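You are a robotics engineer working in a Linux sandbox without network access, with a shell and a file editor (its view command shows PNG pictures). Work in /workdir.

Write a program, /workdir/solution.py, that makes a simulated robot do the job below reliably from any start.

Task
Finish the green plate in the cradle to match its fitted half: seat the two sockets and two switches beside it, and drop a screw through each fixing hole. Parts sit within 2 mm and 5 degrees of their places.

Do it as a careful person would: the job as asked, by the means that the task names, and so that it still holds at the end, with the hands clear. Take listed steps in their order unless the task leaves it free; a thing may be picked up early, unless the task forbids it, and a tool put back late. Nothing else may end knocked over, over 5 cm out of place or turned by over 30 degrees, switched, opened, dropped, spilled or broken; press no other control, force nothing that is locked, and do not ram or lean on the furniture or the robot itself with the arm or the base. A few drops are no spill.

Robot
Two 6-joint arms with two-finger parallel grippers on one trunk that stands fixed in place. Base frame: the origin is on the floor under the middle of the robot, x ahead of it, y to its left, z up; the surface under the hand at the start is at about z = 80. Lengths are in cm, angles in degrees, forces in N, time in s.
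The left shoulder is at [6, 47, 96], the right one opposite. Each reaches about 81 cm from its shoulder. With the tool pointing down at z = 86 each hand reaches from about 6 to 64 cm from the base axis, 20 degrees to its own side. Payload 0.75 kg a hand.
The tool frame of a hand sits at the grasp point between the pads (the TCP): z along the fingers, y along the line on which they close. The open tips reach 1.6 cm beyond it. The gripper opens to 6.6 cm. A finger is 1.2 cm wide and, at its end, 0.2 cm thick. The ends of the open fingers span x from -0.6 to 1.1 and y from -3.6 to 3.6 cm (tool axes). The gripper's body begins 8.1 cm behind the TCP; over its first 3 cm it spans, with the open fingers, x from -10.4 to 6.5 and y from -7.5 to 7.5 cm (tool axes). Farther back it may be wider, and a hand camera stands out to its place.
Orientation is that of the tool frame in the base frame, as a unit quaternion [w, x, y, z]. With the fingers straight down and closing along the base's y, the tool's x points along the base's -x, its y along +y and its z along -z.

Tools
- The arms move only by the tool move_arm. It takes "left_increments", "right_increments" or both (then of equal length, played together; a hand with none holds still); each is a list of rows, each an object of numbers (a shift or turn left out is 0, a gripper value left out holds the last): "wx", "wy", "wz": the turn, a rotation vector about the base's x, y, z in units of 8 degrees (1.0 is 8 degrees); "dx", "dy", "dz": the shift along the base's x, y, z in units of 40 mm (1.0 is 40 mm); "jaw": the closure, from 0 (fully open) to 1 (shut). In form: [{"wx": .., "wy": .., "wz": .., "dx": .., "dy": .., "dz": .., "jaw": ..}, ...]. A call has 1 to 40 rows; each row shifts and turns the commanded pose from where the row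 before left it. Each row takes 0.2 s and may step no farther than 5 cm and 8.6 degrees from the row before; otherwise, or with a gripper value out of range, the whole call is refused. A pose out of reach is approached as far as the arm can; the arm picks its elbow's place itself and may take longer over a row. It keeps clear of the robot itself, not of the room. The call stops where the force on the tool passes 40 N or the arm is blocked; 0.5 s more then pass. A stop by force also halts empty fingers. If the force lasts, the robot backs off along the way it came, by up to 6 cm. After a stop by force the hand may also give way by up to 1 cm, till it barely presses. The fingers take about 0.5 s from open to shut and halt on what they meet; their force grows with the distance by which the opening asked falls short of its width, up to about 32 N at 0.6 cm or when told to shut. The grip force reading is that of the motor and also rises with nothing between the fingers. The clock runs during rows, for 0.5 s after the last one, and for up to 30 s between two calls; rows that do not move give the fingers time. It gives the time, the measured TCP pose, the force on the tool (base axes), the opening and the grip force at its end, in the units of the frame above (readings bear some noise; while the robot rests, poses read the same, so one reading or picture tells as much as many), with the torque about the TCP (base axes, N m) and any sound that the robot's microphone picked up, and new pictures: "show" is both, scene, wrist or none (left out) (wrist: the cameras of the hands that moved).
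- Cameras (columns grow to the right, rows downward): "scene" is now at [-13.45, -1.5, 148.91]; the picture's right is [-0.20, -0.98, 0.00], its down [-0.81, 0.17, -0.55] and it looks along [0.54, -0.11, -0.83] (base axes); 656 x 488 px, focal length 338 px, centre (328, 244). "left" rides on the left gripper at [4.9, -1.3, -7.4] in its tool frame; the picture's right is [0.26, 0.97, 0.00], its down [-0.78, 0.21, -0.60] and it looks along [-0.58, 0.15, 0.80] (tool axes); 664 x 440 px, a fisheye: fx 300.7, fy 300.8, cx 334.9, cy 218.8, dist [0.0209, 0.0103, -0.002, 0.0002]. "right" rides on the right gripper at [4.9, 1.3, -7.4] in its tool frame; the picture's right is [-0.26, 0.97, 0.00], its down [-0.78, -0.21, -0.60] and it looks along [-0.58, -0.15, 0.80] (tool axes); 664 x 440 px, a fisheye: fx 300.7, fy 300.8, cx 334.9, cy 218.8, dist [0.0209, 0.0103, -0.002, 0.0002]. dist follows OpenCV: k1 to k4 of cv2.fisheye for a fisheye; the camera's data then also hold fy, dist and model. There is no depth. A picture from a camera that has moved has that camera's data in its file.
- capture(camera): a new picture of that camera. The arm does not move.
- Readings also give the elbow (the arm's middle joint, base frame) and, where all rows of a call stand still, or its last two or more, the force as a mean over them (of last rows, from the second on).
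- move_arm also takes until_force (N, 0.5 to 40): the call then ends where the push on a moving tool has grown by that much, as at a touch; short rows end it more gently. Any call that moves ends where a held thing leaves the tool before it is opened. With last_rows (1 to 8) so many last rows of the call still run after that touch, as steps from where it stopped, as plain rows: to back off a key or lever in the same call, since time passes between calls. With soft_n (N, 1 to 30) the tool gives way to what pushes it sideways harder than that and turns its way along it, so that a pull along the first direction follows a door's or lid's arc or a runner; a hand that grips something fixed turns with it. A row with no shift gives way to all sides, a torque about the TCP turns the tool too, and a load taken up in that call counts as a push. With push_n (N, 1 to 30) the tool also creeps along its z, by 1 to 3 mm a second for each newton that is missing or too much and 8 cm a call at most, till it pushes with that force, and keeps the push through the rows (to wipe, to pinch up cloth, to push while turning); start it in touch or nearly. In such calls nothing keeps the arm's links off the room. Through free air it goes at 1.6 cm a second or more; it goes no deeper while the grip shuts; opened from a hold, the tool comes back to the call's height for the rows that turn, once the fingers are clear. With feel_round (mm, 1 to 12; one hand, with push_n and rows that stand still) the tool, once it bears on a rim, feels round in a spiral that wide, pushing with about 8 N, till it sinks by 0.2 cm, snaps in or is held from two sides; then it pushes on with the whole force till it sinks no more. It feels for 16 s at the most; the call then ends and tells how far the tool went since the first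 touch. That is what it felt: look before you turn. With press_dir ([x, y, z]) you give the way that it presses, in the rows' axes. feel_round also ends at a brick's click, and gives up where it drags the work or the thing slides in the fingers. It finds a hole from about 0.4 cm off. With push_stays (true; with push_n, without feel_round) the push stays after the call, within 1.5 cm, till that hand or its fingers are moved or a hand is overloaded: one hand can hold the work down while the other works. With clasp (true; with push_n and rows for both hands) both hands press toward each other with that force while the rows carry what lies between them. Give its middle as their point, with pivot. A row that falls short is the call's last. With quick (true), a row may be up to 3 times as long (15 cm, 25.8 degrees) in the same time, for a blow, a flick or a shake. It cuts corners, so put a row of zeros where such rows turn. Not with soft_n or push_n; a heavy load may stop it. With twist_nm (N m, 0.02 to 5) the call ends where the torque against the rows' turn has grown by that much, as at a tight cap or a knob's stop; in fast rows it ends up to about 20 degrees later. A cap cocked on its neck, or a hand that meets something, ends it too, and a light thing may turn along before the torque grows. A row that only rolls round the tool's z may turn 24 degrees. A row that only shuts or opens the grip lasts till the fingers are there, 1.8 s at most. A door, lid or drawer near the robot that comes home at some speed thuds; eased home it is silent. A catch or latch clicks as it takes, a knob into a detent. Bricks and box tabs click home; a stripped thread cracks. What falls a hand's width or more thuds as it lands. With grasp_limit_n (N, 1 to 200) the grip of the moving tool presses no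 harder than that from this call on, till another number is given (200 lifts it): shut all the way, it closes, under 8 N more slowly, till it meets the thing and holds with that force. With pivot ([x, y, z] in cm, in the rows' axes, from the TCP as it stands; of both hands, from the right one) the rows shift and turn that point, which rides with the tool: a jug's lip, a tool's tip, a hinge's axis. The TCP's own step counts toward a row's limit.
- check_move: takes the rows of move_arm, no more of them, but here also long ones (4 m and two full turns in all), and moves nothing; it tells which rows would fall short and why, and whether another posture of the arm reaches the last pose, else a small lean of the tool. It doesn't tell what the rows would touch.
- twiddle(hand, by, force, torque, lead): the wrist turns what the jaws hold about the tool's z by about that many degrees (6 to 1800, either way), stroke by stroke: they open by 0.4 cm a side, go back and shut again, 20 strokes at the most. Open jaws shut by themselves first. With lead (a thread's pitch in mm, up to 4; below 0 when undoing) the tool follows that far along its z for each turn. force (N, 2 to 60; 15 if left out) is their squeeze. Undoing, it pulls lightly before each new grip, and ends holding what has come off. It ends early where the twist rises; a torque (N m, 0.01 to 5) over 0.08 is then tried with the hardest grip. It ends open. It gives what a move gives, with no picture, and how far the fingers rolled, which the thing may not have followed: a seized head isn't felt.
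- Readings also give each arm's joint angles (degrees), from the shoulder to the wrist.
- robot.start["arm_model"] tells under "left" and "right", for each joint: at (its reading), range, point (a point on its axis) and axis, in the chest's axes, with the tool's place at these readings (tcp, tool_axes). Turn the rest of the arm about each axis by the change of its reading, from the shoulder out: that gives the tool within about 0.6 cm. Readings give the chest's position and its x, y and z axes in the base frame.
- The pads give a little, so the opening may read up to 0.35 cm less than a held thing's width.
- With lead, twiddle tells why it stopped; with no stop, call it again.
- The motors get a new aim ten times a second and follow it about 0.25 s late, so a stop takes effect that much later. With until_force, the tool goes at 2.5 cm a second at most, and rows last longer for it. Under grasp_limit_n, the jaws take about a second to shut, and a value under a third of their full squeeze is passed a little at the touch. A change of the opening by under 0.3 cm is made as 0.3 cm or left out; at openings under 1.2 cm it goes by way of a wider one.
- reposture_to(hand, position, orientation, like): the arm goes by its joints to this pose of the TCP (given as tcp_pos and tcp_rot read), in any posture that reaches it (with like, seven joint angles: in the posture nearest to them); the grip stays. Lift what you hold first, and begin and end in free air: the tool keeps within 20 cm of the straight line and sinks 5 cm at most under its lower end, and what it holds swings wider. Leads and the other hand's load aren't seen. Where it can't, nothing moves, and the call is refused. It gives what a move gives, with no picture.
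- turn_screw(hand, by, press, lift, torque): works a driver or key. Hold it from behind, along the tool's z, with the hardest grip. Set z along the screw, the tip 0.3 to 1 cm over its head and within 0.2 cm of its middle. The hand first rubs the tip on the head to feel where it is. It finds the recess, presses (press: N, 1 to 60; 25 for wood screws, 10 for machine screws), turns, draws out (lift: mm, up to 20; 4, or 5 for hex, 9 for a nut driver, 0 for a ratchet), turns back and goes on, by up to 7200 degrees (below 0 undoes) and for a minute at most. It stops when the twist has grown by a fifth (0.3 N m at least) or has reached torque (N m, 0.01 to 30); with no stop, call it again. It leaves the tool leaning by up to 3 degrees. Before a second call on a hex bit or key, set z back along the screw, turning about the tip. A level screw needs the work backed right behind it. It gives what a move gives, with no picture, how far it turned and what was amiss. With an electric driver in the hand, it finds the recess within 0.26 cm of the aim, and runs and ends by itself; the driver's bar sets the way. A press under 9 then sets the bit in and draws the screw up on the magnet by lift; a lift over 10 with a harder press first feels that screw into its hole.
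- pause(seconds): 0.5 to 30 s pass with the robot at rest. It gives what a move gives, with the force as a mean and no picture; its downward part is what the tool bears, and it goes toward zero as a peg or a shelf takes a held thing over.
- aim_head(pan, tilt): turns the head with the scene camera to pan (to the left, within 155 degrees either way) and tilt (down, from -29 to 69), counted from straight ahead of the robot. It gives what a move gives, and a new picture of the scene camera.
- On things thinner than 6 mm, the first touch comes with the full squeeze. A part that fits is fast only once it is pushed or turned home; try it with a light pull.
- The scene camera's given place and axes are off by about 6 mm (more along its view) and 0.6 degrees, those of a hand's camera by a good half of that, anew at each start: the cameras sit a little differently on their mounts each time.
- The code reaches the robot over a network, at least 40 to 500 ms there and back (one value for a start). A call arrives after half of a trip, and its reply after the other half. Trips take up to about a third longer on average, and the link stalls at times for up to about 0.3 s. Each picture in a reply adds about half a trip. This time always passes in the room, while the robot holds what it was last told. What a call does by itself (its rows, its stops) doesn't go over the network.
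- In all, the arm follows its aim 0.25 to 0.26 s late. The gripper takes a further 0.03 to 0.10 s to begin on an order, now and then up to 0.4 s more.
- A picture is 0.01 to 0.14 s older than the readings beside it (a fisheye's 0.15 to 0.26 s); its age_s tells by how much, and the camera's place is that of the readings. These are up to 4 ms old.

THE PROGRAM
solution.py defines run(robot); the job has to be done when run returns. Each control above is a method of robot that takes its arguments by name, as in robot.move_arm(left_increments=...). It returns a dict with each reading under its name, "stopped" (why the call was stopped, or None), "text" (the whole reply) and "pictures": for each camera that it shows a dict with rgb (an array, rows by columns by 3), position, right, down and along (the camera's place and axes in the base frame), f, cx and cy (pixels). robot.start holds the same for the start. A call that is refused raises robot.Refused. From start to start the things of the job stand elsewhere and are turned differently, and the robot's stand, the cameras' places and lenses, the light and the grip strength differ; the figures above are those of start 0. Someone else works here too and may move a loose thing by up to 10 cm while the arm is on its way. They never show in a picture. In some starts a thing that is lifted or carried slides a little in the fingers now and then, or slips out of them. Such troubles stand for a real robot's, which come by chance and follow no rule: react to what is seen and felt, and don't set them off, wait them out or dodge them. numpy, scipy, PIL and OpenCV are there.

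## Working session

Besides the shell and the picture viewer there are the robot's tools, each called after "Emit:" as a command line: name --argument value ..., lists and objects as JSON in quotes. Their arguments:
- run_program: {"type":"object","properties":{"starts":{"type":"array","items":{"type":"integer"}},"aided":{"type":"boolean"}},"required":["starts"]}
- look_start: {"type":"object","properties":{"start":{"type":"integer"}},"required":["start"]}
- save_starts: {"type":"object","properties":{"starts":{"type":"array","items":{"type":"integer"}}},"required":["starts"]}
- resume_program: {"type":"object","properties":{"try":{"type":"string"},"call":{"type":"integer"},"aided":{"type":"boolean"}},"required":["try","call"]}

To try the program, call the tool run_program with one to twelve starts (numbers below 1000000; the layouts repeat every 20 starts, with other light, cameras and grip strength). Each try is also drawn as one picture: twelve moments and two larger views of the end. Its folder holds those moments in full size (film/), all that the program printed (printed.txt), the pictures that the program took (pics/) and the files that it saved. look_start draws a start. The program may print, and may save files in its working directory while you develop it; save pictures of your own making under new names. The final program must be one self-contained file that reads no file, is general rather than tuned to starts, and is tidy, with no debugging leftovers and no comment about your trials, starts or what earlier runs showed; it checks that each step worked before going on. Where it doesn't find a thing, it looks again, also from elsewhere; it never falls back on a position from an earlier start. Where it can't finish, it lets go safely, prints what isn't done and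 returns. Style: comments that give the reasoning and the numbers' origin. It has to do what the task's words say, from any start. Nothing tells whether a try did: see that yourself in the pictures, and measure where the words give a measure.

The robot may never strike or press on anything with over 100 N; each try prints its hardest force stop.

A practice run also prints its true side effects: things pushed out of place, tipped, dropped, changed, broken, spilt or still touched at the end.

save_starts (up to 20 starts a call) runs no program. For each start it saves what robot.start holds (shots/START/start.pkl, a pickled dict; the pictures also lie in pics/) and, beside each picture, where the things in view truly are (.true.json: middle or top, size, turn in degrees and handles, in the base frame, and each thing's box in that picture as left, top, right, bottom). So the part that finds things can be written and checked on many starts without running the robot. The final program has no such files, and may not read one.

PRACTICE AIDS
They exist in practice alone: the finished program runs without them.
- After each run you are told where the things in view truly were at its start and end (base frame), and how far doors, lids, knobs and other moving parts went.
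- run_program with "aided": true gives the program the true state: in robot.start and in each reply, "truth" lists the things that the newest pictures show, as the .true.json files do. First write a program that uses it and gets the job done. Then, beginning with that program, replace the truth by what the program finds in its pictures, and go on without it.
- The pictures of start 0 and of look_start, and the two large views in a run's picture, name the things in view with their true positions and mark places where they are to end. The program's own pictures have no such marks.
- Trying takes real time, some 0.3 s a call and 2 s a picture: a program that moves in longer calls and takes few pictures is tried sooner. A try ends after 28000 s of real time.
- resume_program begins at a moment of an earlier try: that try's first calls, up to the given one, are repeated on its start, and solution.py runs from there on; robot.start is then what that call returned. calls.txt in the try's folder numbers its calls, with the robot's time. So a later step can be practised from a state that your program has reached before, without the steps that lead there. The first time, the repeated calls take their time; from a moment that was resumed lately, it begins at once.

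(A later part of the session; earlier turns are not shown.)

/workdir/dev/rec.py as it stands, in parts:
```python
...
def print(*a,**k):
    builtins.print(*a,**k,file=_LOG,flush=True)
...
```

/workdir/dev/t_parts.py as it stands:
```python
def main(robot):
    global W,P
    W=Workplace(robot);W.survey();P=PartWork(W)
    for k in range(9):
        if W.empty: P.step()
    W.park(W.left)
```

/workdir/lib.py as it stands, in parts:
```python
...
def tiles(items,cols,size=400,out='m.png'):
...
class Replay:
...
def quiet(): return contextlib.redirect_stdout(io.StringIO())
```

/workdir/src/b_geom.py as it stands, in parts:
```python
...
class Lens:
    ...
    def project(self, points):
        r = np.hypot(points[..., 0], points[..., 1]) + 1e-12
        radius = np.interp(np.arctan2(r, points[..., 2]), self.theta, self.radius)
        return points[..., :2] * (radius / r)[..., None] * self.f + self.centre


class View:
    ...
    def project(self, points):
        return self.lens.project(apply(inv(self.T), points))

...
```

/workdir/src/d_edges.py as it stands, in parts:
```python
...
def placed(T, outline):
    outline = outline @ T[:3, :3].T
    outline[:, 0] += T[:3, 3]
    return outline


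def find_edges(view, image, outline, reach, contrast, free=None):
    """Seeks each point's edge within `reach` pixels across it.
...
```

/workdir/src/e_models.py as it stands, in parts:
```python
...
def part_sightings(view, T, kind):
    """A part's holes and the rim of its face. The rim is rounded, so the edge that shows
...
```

Emit:
run_program --starts '[21,22]' --aided true

```text
start 21: the program ran to its end; ended at 332 s after 136 calls; force stops 0; side effects: gp plate is still touched; gp switch3 is still touched; picture: runs/013_start21/film.png
truly, at the start (base frame, cm): six amp socket middle [55.8, 3.3, 81.0], turned -116.0 degrees; fixing screw middle [31.6, -38.4, 80.8], turned 172.0 degrees; fixing screw middle [29.1, -42.0, 80.9], turned 72.0 degrees; piano switch middle [24.7, 18.3, 81.2], turned -94.0 degrees; fixing screw middle [23.7, -46.0, 80.9], turned 114.0 degrees; fixing screw middle [29.2, -36.5, 80.9], turned -85.0 degrees; piano switch middle [39.9, 10.5, 81.2], turned 72.0 degrees; six amp socket middle [27.3, 8.7, 81.0], turned 172.0 degrees; half-fitted plate middle [37.8, -15.0, 82.4], turned -90.0 degrees; cover plate middle [56.8, -33.4, 80.1], turned 164.0 degrees; upturned back box middle [75.1, -2.7, 82.3], turned -143.0 degrees
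truly, at the end (base frame, cm): six amp socket middle [55.8, 3.3, 81.0], turned -116.0 degrees; piano switch middle [24.7, 18.3, 81.2], turned -94.0 degrees; fixing screw middle [29.2, -36.5, 80.9], turned -85.0 degrees; piano switch middle [37.8, -20.8, 82.9], turned -90.0 degrees; fixing screw middle [36.3, -37.3, 81.7], turned -90.0 degrees; six amp socket middle [37.8, -17.4, 82.3], turned -90.0 degrees; half-fitted plate middle [37.8, -15.0, 82.4], turned -90.0 degrees; cover plate middle [56.8, -33.4, 80.1], turned 164.0 degrees; cover plate middle [73.5, -38.2, 84.7], turned -127.0 degrees; narrow varnished back box middle [73.5, -38.2, 82.3], turned -127.0 degrees; upturned back box middle [75.1, -2.7, 82.3], turned -143.0 degrees; fan regulator knob middle [79.5, -9.7, 86.4], turned to 0.0 degrees (shut 0.0, open 240.0); fan regulator board middle [79.5, -9.7, 82.7], turned -143.0 degrees
truly, parts that move: fan regulator knob turns from 0 (shut) to 240 (open) degrees: 0 at the start, 0 to 0 on the way, 0 at the end
Traceback (most recent call last):
  File "solution.py", line 1463, in run
    try: main(R)
         ~~~~^^^
  File "solution.py", line 1477, in main
    if W.empty: P.step()
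                ~~~~~~^^
  File "solution.py", line 1444, in step
    self.seat(arm, part)
    ~~~~~~~~~^^^^^^^^^^^
  File "solution.py", line 1433, in seat
    raise Trouble(f"the {part.kind} does not go into its slot")
<run_path>.Trouble: the switch does not go into its slot

start 22: the program ran to its end; ended at 343 s after 156 calls; force stops 0; side effects: gp switch3 is still touched; picture: runs/013_start22/film.png
truly, at the start (base frame, cm): six amp socket middle [36.2, 5.6, 81.0], turned -54.0 degrees; fixing screw middle [23.8, -37.0, 80.9], turned 25.0 degrees; fixing screw middle [40.6, -48.0, 80.2], turned -101.0 degrees; piano switch middle [30.9, 20.6, 81.2], turned -67.0 degrees; fixing screw middle [34.8, -38.6, 80.9], turned 76.0 degrees; fixing screw middle [29.3, -43.1, 80.9], turned 51.0 degrees; piano switch middle [34.0, 14.1, 81.2], turned 3.0 degrees; fixing screw middle [41.7, -43.6, 80.2], turned 118.0 degrees; fixing screw middle [36.3, -45.1, 81.7], turned -90.0 degrees; six amp socket middle [26.4, 8.3, 81.0], turned 28.0 degrees; fixing screw middle [36.3, -47.9, 81.7], turned -90.0 degrees; fixing screw middle [39.7, -55.7, 80.9], turned -27.0 degrees; two-socket carton middle [62.2, -89.0, 81.5], turned -126.0 degrees; cover plate middle [56.8, -38.4, 80.1], turned 164.0 degrees; four-switch carton middle [58.7, -93.7, 81.5], turned 54.0 degrees; two-socket carton middle [55.2, -98.5, 81.5], turned -126.0 degrees
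truly, at the end (base frame, cm): six amp socket middle [37.8, -31.7, 82.3], turned -90.0 degrees; piano switch middle [30.9, 20.6, 81.2], turned -67.0 degrees; piano switch middle [38.0, -25.9, 85.6], turned 90.0 degrees; six amp socket middle [37.8, -22.4, 82.3], turned -90.0 degrees; half-fitted plate middle [37.8, -20.0, 82.4], turned -90.0 degrees; cover plate middle [56.8, -38.4, 80.1], turned 164.0 degrees; cover plate middle [73.5, -43.2, 84.7], turned -127.0 degrees; narrow varnished back box middle [73.5, -43.2, 82.3], turned -127.0 degrees; upturned back box middle [75.1, -7.7, 82.3], turned -143.0 degrees; fan regulator knob middle [79.5, -14.7, 86.4], turned to 0.0 degrees (shut 0.0, open 240.0); fan regulator board middle [79.5, -14.7, 82.7], turned -143.0 degrees
truly, parts that move: fan regulator knob turns from 0 (shut) to 240 (open) degrees: 0 at the start, 0 to 0 on the way, 0 at the end
Traceback (most recent call last):
  File "solution.py", line 1463, in run
    try: main(R)
         ~~~~^^^
  File "solution.py", line 1477, in main
    if W.empty: P.step()
                ~~~~~~^^
  File "solution.py", line 1444, in step
    self.seat(arm, part)
    ~~~~~~~~~^^^^^^^^^^^
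  File "solution.py", line 1422, in seat
    place.fit_plate([self.check_hold(arm, part)], (5, 3, 2))
                     ~~~~~~~~~~~~~~~^^^^^^^^^^^
  File "solution.py", line 1356, in check_hold
    raise Trouble(f"the {part.kind} has slipped")
<run_path>.Trouble: the switch has slipped
```

```bash
cd /workdir; tail -n +10 runs/013_start21/log.txt | cut -c1-150 | head -120
```

```text
fit plate [-0.001  0.029  0.    -0.     0.    -0.   ] 0.95 3702
block [(np.float32(0.88), array([ -3.103, -26.441]))]
plate [(np.float32(0.77), array([ 37.929, -15.314]))]
pick socket right True [[0.0, 1.0, -0.0], [0.91, -0.0, -0.41], [-0.41, 0.0, -0.91]]
   look 35 right True 50 0.96 [-0.03 -0.04 -0.04]
   look 37 right True 54 0.96 [0.04 0.06 0.02]
  measure socket [28.01  8.49 82.04] -99.3 0.84 [153, 33, 194, 35, 152, 37, 193, 40]
   look 39 right True 49 0.98 [-0.04  0.02  0.  ]
  measure socket [28.02  8.5  82.04] -99.4 0.81 [148, 30, 177, 32, 188, 34, 152, 30]
   settle 0 [ 0.07 -0.07  0.25]
   settle 0 [-0.16 -0.06 -0.2 ]
   settle 1 [-0.09 -0.07 -0.07]
  gripped 5.57 5.6
   look 45 right True 53 0.96 [ 0.01 -0.    0.01]
  hold [-0.02 -0.02 -0.54] change [-0.   -0.09 -0.01  0.19  0.49 -0.39] 0.76 149 5.57
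   look 47 right True 56 0.98 [ 0.11 -0.01  0.03]
  hold [ 0.1  -0.01 -0.65] change [ 0.12  0.01 -0.1  -0.22 -1.65  0.08] 0.73 144 5.57
fit plate [ 0.001 -0.003 -0.     0.     0.    -0.002] 0.86 220
   settle 0 [-0.28  0.01 -0.19]
   settle 1 [-0.16 -0.02 -0.17]
   settle 2 [-0.07  0.09 -0.09]
   settle 0 [-0.18 -0.04 -0.15]
   settle 1 [-0.18 -0.18 -0.11]
   settle 2 [-0.06 -0.07 -0.06]
   settle 3 [-0.07 -0.05 -0.05]
   settle 4 [-0.05 -0.02 -0.03]
  body [0.03 0.05 0.62]
  down [0.08 0.1  0.35]
   look 61 right True 58 1.0 [ 0.   -0.    0.03]
  seated [-0.05 -0.07 -0.03  0.36  0.08 -0.24] 0.92
plate [(np.float32(0.61), array([ 37.93 , -15.317]))]
pick switch right True [[0.0, -1.0, -0.0], [-0.91, 0.0, -0.41], [0.41, 0.0, -0.91]]
   look 65 right True 62 0.98 [ 0.05 -0.01 -0.01]
   look 67 right True 104 0.91 [0.04 0.06 0.02]
  measure switch [40.53 10.1  82.05] 160.7 1.0 [122, 122]
   look 69 right True 97 0.84 [-0.06 -0.02 -0.01]
  measure switch [40.53 10.12 82.05] 160.5 0.87 [106, 106]
   settle 0 [-0.05  0.13  0.03]
   settle 0 [ 0.13  0.12 -0.24]
   settle 1 [-0.1   0.08 -0.05]
  gripped 5.57 5.6
   look 75 right True 90 0.83 [ 0.01  0.01 -0.01]
  hold [ 0.22  0.   -0.67] change [ 0.03  0.07 -0.11 -0.02 -0.55 -0.31] 0.87 81 5.57
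   look 78 right True 68 1.0 [-0.03  0.02  0.01]
  hold [ 0.22 -0.01 -0.66] change [ 0.   -0.01  0.01 -0.11  0.    0.19] 0.77 72 5.57
fit plate [-0.012  0.001 -0.     0.     0.    -0.001] 1.0 382
   settle 0 [ 0.05  0.24 -0.09]
   settle 1 [-0.21  0.1   0.04]
   settle 2 [-0.04  0.13  0.04]
   settle 0 [ 0.03  0.09 -0.03]
   settle 1 [-0.07  0.04 -0.02]
   settle 2 [-0.09  0.05  0.02]
   settle 3 [-0.09  0.06  0.03]
   settle 4 [-0.07 -0.02 -0.07]
   settle 5 [-0.05  0.06  0.1 ]
  body [-0.07  0.05  0.58]
  down [-0.04  0.09  0.49]
   look 91 right True 68 1.0 [-0.   -0.02 -0.  ]
  hold [ 0.22 -0.01 -0.66] change [ 0.   -0.   -0.01 -0.1  -0.04 -0.  ] 0.84 78 5.57
fit plate [-0.021 -0.006 -0.     0.     0.     0.002] 0.99 355
   settle 0 [-0.03  0.03 -0.03]
   settle 0 [ 0.04 -0.03 -0.11]
  body [-0.02 -0.05  0.54]
  down [0.04 0.01 0.5 ]
   look 97 right True 66 1.0 [ 0.02  0.01 -0.  ]
  hold [ 0.23 -0.01 -0.67] change [ 0.    0.   -0.01 -0.09 -0.04 -0.05] 0.85 79 5.57
fit plate [-0.   -0.03 -0.    0.    0.   -0.  ] 1.0 353
   settle 0 [-0.06  0.05  0.12]
   settle 0 [-0.04 -0.02 -0.12]
  body [0.05 0.1  0.56]
  down [0.07 0.1  0.5 ]
   look 103 right True 68 0.99 [-0.03 -0.   -0.03]
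  hold [ 0.22 -0.01 -0.66] change [-0.   -0.    0.01 -0.08  0.06 -0.02] 0.83 77 5.57
fit plate [ 0.002  0.037 -0.     0.     0.     0.   ] 0.99 353
   settle 0 [-0.06 -0.1   0.04]
   settle 0 [ 0.   -0.1  -0.05]
   settle 1 [-0.04 -0.06  0.14]
   settle 2 [-0.01  0.13  0.13]
   settle 3 [-0.    0.13  0.13]
   settle 4 [0.03 0.09 0.14]
   settle 5 [0.04 0.16 0.14]
   settle 6 [0.02 0.12 0.08]
   settle 7 [0.04 0.03 0.06]
  body [-0.01  0.05  0.5 ]
  down [-0.    0.06  0.49]
   look 116 right True 70 0.99 [0.01 0.02 0.03]
  hold [ 0.22 -0.01 -0.66] change [-0.    0.    0.01 -0.01  0.15 -0.03] 0.81 75 5.57
fit plate [-0.001 -0.001 -0.     0.     0.     0.   ] 0.99 356
   settle 0 [-0.03  0.01 -0.06]
   settle 0 [ 0.02 -0.1  -0.44]
   settle 1 [-0.13  0.03  0.17]
   settle 2 [-0.09  0.06  0.14]
   settle 3 [-0.09  0.06  0.14]
   settle 4 [-0.1   0.02  0.13]
   settle 5 [-0.05  0.05  0.12]
  body [0.04 0.08 0.69]
  down [0.08 0.08 0.51]
   look 127 right True 70 1.0 [-0.01 -0.01 -0.01]
  hold [ 0.22 -0.02 -0.65] change [-0.   -0.01  0.   -0.05  0.05  0.02] 0.84 78 5.57
fit plate [ 0.003 -0.01  -0.     0.     0.    -0.   ] 1.0 355
   settle 0 [0.1  0.08 0.02]
   settle 0 [ 0.16 -0.06 -0.25]
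   settle 1 [ 0.11 -0.01  0.01]
   settle 2 [0.03 0.09 0.09]
   settle 3 [0.03 0.09 0.09]
   settle 4 [0.   0.09 0.13]
   settle 5 [-0.05  0.06  0.13]
  body [ 0.02 -0.04  0.56]
  down [0.05 0.   0.52]
cpu 20
```

```bash
cd /workdir && grep -v "settle\|look" runs/013_start22/log.txt | tail -n +12 | cut -c1-130 | tail -22; cat >> lib.py <<'E'
def sight_tile(view,T,S,label,r=120,c=None):
    good,bad=[],[]
    for v,im,o,con,fr in S:
        o=placed(T,o);uv,ac,seen,found=find_edges(v,im,o,2,con,fr);p=v.project(o[:,0]);ok=found&(np.linalg.norm(uv-p,axis=1)<1)
        good+=list(p[ok]);bad+=list(p[seen&~ok])
    return (view.rgb,view.project(T[None,:3,3])[0] if c is None else c,r,label,bad,good)
def play(d,tail,hook=None):
    R=Replay(d);g=globals();g['R']=R;exec(open(tail).read(),g)
    try:
        with quiet(): main(R)
    except (Done,Trouble) as e: print('end',repr(e))
say=lambda *a:print(*a,file=sys.stderr)
E
cat > t.py <<'E'
exec(open('lib.py').read())
it=[];ofp=fit_part
def fit_part(view,kind,T,prior,reaches=(8,4,2,2)):
    r=ofp(view,kind,T,prior,reaches)
    if reaches==(6,3,2): it.append(sight_tile(view,r[0],part_sightings(view,r[0],kind),f'{R.n} {r[1]:.2f}',130))
    return r
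play('013_start21','dev/t_parts.py');it=it[:4]
play('013_start22','dev/t_parts.py')
tiles(it[:4]+it[4:6]+it[-6:],4,400)
E
python3 t.py
```

```text
pick switch right True [[-0.0, 1.0, 0.0], [1.0, 0.0, 0.0], [0.0, 0.0, -1.0]]
  measure switch [25.9   0.47 82.06] 74.7 0.91 [128, 124]
  measure switch [25.89  0.48 82.07] 74.7 0.89 [121, 124]
  gripped 5.54 5.6
  hold [ 0.07  0.   -0.66] change [ 0.01  0.02 -0.07 -0.07 -1.48  0.11] 0.93 101 5.54
  hold [ 0.08 -0.01 -0.38] change [  0.    -0.01   0.28   0.09 -14.37  -0.07] 0.59 57 5.54
fit plate [-0.017  0.011 -0.     0.     0.     0.001] 0.98 318
  body [0.07 0.33 1.03]
  hold [-0.01  0.1  -0.12] change [-0.09  0.11  0.26 -0.12 13.45  0.41] 0.49 58 5.54
fit plate [-0.002  0.013 -0.     0.     0.    -0.   ] 1.0 300
  body [0.   0.05 0.97]
  hold [-0.01  0.1  -0.12] change [ 0.    0.01 -0.    0.02 -0.11  0.01] 0.49 58 5.54
fit plate [ 0.027  0.004 -0.     0.     0.     0.001] 1.0 299
  body [0.09 0.06 0.96]
  hold [-0.01  0.11 -0.12] change [ 0.    0.01 -0.    0.   -0.11  0.03] 0.48 57 5.54
fit plate [ 0.022  0.011 -0.     0.     0.     0.001] 1.0 294
  body [0.1  0.1  0.93]
  hold [-0.01  0.11 -0.12] change [-0.   -0.    0.    0.02 -0.02 -0.04] 0.49 58 5.54
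fit plate [ 0.002 -0.001 -0.     0.     0.    -0.   ] 1.0 295
  body [0.03 0.19 0.87]
  hold [-0.19  0.19  0.18] change [-0.18  0.09  0.3  -0.04 -1.18  0.05] 0.45 49 5.54
cpu 25
end Trouble('the switch does not go into its slot')
end Trouble('the switch has slipped')
```

View /workdir/m.png

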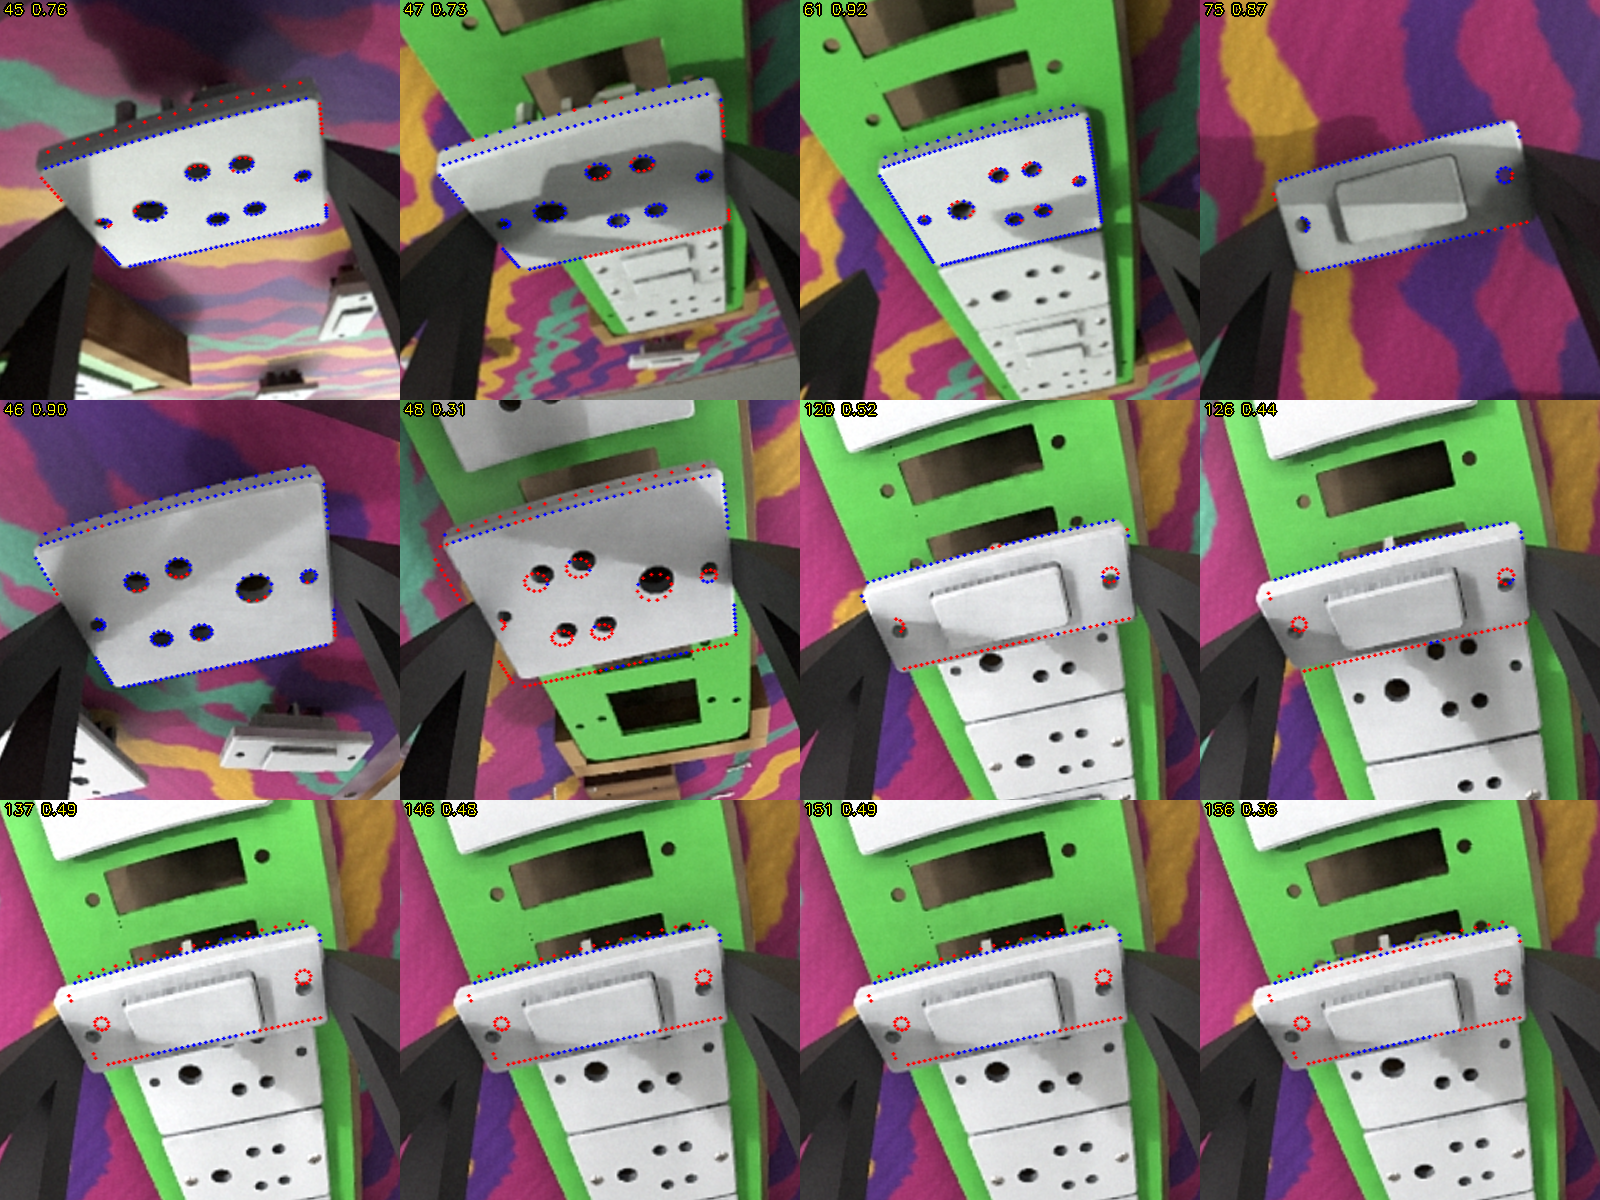

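```bash
cd /workdir && ls -la && wc -l src/*.py dev/*.py && cat src/a_head.py src/b_geom.py
```

```text
total 2816
drwxr-xr-x  9 agent agent    4096 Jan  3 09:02 .
drwxr-xr-x 22 root  root     4096 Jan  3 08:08 ..
drwxr-xr-x  2 agent agent    4096 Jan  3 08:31 cal
drwxr-xr-x  2 agent agent    4096 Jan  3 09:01 dev
-rw-r--r--  1 agent agent     445 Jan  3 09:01 ed.py
-rw-r--r--  1 agent agent    4424 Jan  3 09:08 lib.py
-rw-r--r--  1 agent agent 2739017 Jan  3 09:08 m.png
-rw-r--r--  1 agent agent     241 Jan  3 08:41 mk.py
-rw-r--r--  1 agent agent     707 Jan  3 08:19 mont.py
drwxr-xr-x  2 agent agent    4096 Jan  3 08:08 pics
drwxr-xr-x 27 agent agent    4096 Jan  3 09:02 runs
drwxr-xr-x 22 agent agent    4096 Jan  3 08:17 shots
-rw-r--r--  1 agent agent   71428 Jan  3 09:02 solution.py
drwxr-xr-x  2 agent agent    4096 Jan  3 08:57 src
drwxr-xr-x  3 agent agent    4096 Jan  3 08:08 start0
-rw-r--r--  1 agent agent     381 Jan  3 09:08 t.py
-rw-r--r--  1 agent agent     849 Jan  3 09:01 t2.py
-rw-r--r--  1 agent agent     820 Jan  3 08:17 tab.py
   12 src/a_head.py
  194 src/b_geom.py
  219 src/c_cloth.py
   88 src/d_edges.py
  192 src/e_models.py
   76 src/g_chain.py
  240 src/h_arm.py
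  180 src/k_scene.py
  245 src/m_parts.py
   21 dev/arm0.py
   29 dev/base0.py
    6 dev/j0.py
   24 dev/kin0.py
   22 dev/rec.py
   19 dev/t_fine.py
    6 dev/t_parts.py
    5 dev/t_survey.py
 1578 total
import copy
import itertools
from functools import cached_property

import cv2
import numpy as np
from scipy.spatial.transform import Rotation

# Lengths are in cm. A pose is a 4 x 4 matrix. "World" is the base frame as the
# cameras see it; the arms' readings lie up to 1 cm and 6 degrees off it.
TABLE = 80.0
X, Y, Z = np.eye(3)


# ---------------------------------------------------------------- geometry

def unit(v):
    return v / np.linalg.norm(v, axis=-1, keepdims=True)


def turn(axis, degrees):
    return cv2.Rodrigues(np.radians(degrees) * unit(np.array(axis, float)))[0]


def rotvec(R):
    return Rotation.from_matrix(R).as_rotvec()


def angle(a, b):
    """Degrees between two directions."""
    return np.degrees(np.arccos(np.clip(unit(a) @ unit(b), -1, 1)))


def pose(R=None, p=(0, 0, 0)):
    T = np.eye(4)
    if R is not None:
        T[:3, :3] = R
    T[:3, 3] = p
    return T


def inv(T):
    return pose(T[:3, :3].T, -T[:3, :3].T @ T[:3, 3])


def apply(T, points):
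    return np.asarray(points) @ T[:3, :3].T + T[:3, 3]


def shifted(T, by):
    return pose(T[:3, :3], T[:3, 3] + by)


def nudged(T, d):
    """T shifted by d[:3] and turned about its own origin by the rotation vector d[3:]."""
    return pose(cv2.Rodrigues(np.array(d[3:6], float))[0] @ T[:3, :3], T[:3, 3] + d[:3])


def between(A, B):
    """The six numbers d with nudged(A, d) = B."""
    return np.r_[B[:3, 3] - A[:3, 3], rotvec(B[:3, :3] @ A[:3, :3].T)]


def yaw_of(T):
    return np.degrees(np.arctan2(T[1, 0], T[0, 0]))


def motion_matrix(arms):
    """How points at these arms from a pose's origin move with nudged(): n x 3 x 6."""
    J = np.zeros((len(arms), 3, 6))
    J[:, :, :3] = np.eye(3)
    for k, axis in enumerate(np.eye(3)):
        J[:, :, 3 + k] = np.cross(axis, arms)
    return J


# ---------------------------------------------------------------- pictures

def blur(image, sigma):
    return cv2.GaussianBlur(image, (0, 0), sigma)


def ramp(x, zero, one):
    return np.clip((x - zero) / (one - zero), 0, 1)


def disc(radius):
    return cv2.getStructuringElement(cv2.MORPH_ELLIPSE, (2 * radius + 1,) * 2)


def grown(mask, radius):
    return cv2.dilate(mask.astype(np.uint8), disc(radius)) > 0


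def sample(image, uv):
    """The image's values at the pixels uv (n x 2 or n x m x 2), 0 outside it."""
    uv = np.asarray(uv, np.float32)
    if uv.ndim == 2:
        return sample(image, uv[None])[0]
    return cv2.remap(image, uv, None, cv2.INTER_LINEAR, borderValue=0)


def peaks(scores, least, apart):
    """Row and column of the highest places of a map, best first, at least so far apart."""
    scores, found = np.array(scores, np.float32), []
    while scores.max() > least:
        v, u = np.unravel_index(np.argmax(scores), scores.shape)
        found.append((v, u))
        cv2.circle(scores, (int(u), int(v)), apart, float(least) - 1, -1)
    return found


class Lens:
    """Pixels to directions in the camera's frame and back, pinhole or OpenCV fisheye."""

    def __init__(self, picture):
        self.f = np.array([picture["f"], picture.get("fy", picture["f"])])
        self.centre = np.array([picture["cx"], picture["cy"]])
        self.theta = np.linspace(0, 1.5, 3000)
        if picture.get("model") == "fisheye":
            self.radius = self.theta * np.polyval([*picture["dist"][::-1], 1], self.theta ** 2)
        else:
            self.radius = np.tan(self.theta)
        rows, columns = picture["rgb"].shape[:2]
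        self.pixels = np.dstack(np.meshgrid(np.arange(columns), np.arange(rows))).astype(float)
        self.all_rays = self.rays(self.pixels)

    def rays(self, uv):
        xy = (np.asarray(uv, float) - self.centre) / self.f
        r = np.hypot(xy[..., 0], xy[..., 1]) + 1e-12
        theta = np.interp(r, self.radius, self.theta)
        return np.concatenate([xy * (np.sin(theta) / r)[..., None], np.cos(theta)[..., None]], -1)

    def project(self, points):
        r = np.hypot(points[..., 0], points[..., 1]) + 1e-12
        radius = np.interp(np.arctan2(r, points[..., 2]), self.theta, self.radius)
        return points[..., :2] * (radius / r)[..., None] * self.f + self.centre


class View:
    """A picture and the pose T of its camera in the world."""

    def __init__(self, picture, lens):
        self.lens = lens
        self.rgb = np.asarray(picture["rgb"], np.float32)
        axes = np.array([picture["right"], picture["down"], picture["along"]], float).T
        self.read = pose(Rotation.from_matrix(axes).as_matrix(), picture["position"])
        self.T = self.read.copy()
        self.free = np.ones(self.rgb.shape[:2], np.float32)       # 0 where the hand hides the scene

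    @cached_property
    def high(self):
        return np.maximum.reduce(cv2.split(self.rgb))

    @cached_property
    def low(self):
        return np.minimum.reduce(cv2.split(self.rgb))

    @cached_property
    def green(self):
        r, g, b = cv2.split(self.rgb)
        return g - np.maximum(r, b)

    @cached_property
    def white(self):
        """How like the parts' faces each pixel is, 0 to 1: nearly colourless and bright beside the cloth."""
        near = (blur(self.high * self.magenta, 20) + 0.01 * self.level) / (blur(np.float32(self.magenta), 20) + 0.01)
        return ramp(self.low / (self.high + 1), 0.65, 0.82) * ramp(self.low / near, 0.65, 0.98)

    @cached_property
    def magenta(self):
        """The pixels with the cloth's ground colour."""
        r, g, b = cv2.split(blur(self.rgb, 0.7))
        total = r + g + b + 20
        return (r - g > 0.1 * total) & (b - g > 0.03 * total) & (r > 60)

    @cached_property
    def level(self):
        """The cloth's brightness, as the measure of the exposure."""
        return np.median(self.high[self.magenta]) if self.magenta.any() else 200.0

    @property
    def eye(self):
        return self.T[:3, 3]

    def project(self, points):
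        return self.lens.project(apply(inv(self.T), points))

    def rays(self, uv):
        return self.lens.rays(uv) @ self.T[:3, :3].T

    def meet(self, rays, z):
        """Where world rays from the camera meet the level z; far off if they miss it."""
        return self.eye + rays * ((z - self.eye[2]) / np.minimum(rays[..., 2:], -1e-3))

    def on_level(self, uv, z):
        return self.meet(self.rays(uv), z)

    def ground(self, step=1):
        """The table point behind every step-th pixel."""
        return self.meet(self.lens.all_rays[::step, ::step] @ self.T[:3, :3].T, TABLE)

    def gain(self, points):
        """Pixels moved per cm that each point moves in the world: n x 2 x 3."""
        uv = self.project(points)
        return np.stack([(self.project(points + 0.01 * a) - uv) / 0.01 for a in np.eye(3)], -1)
```

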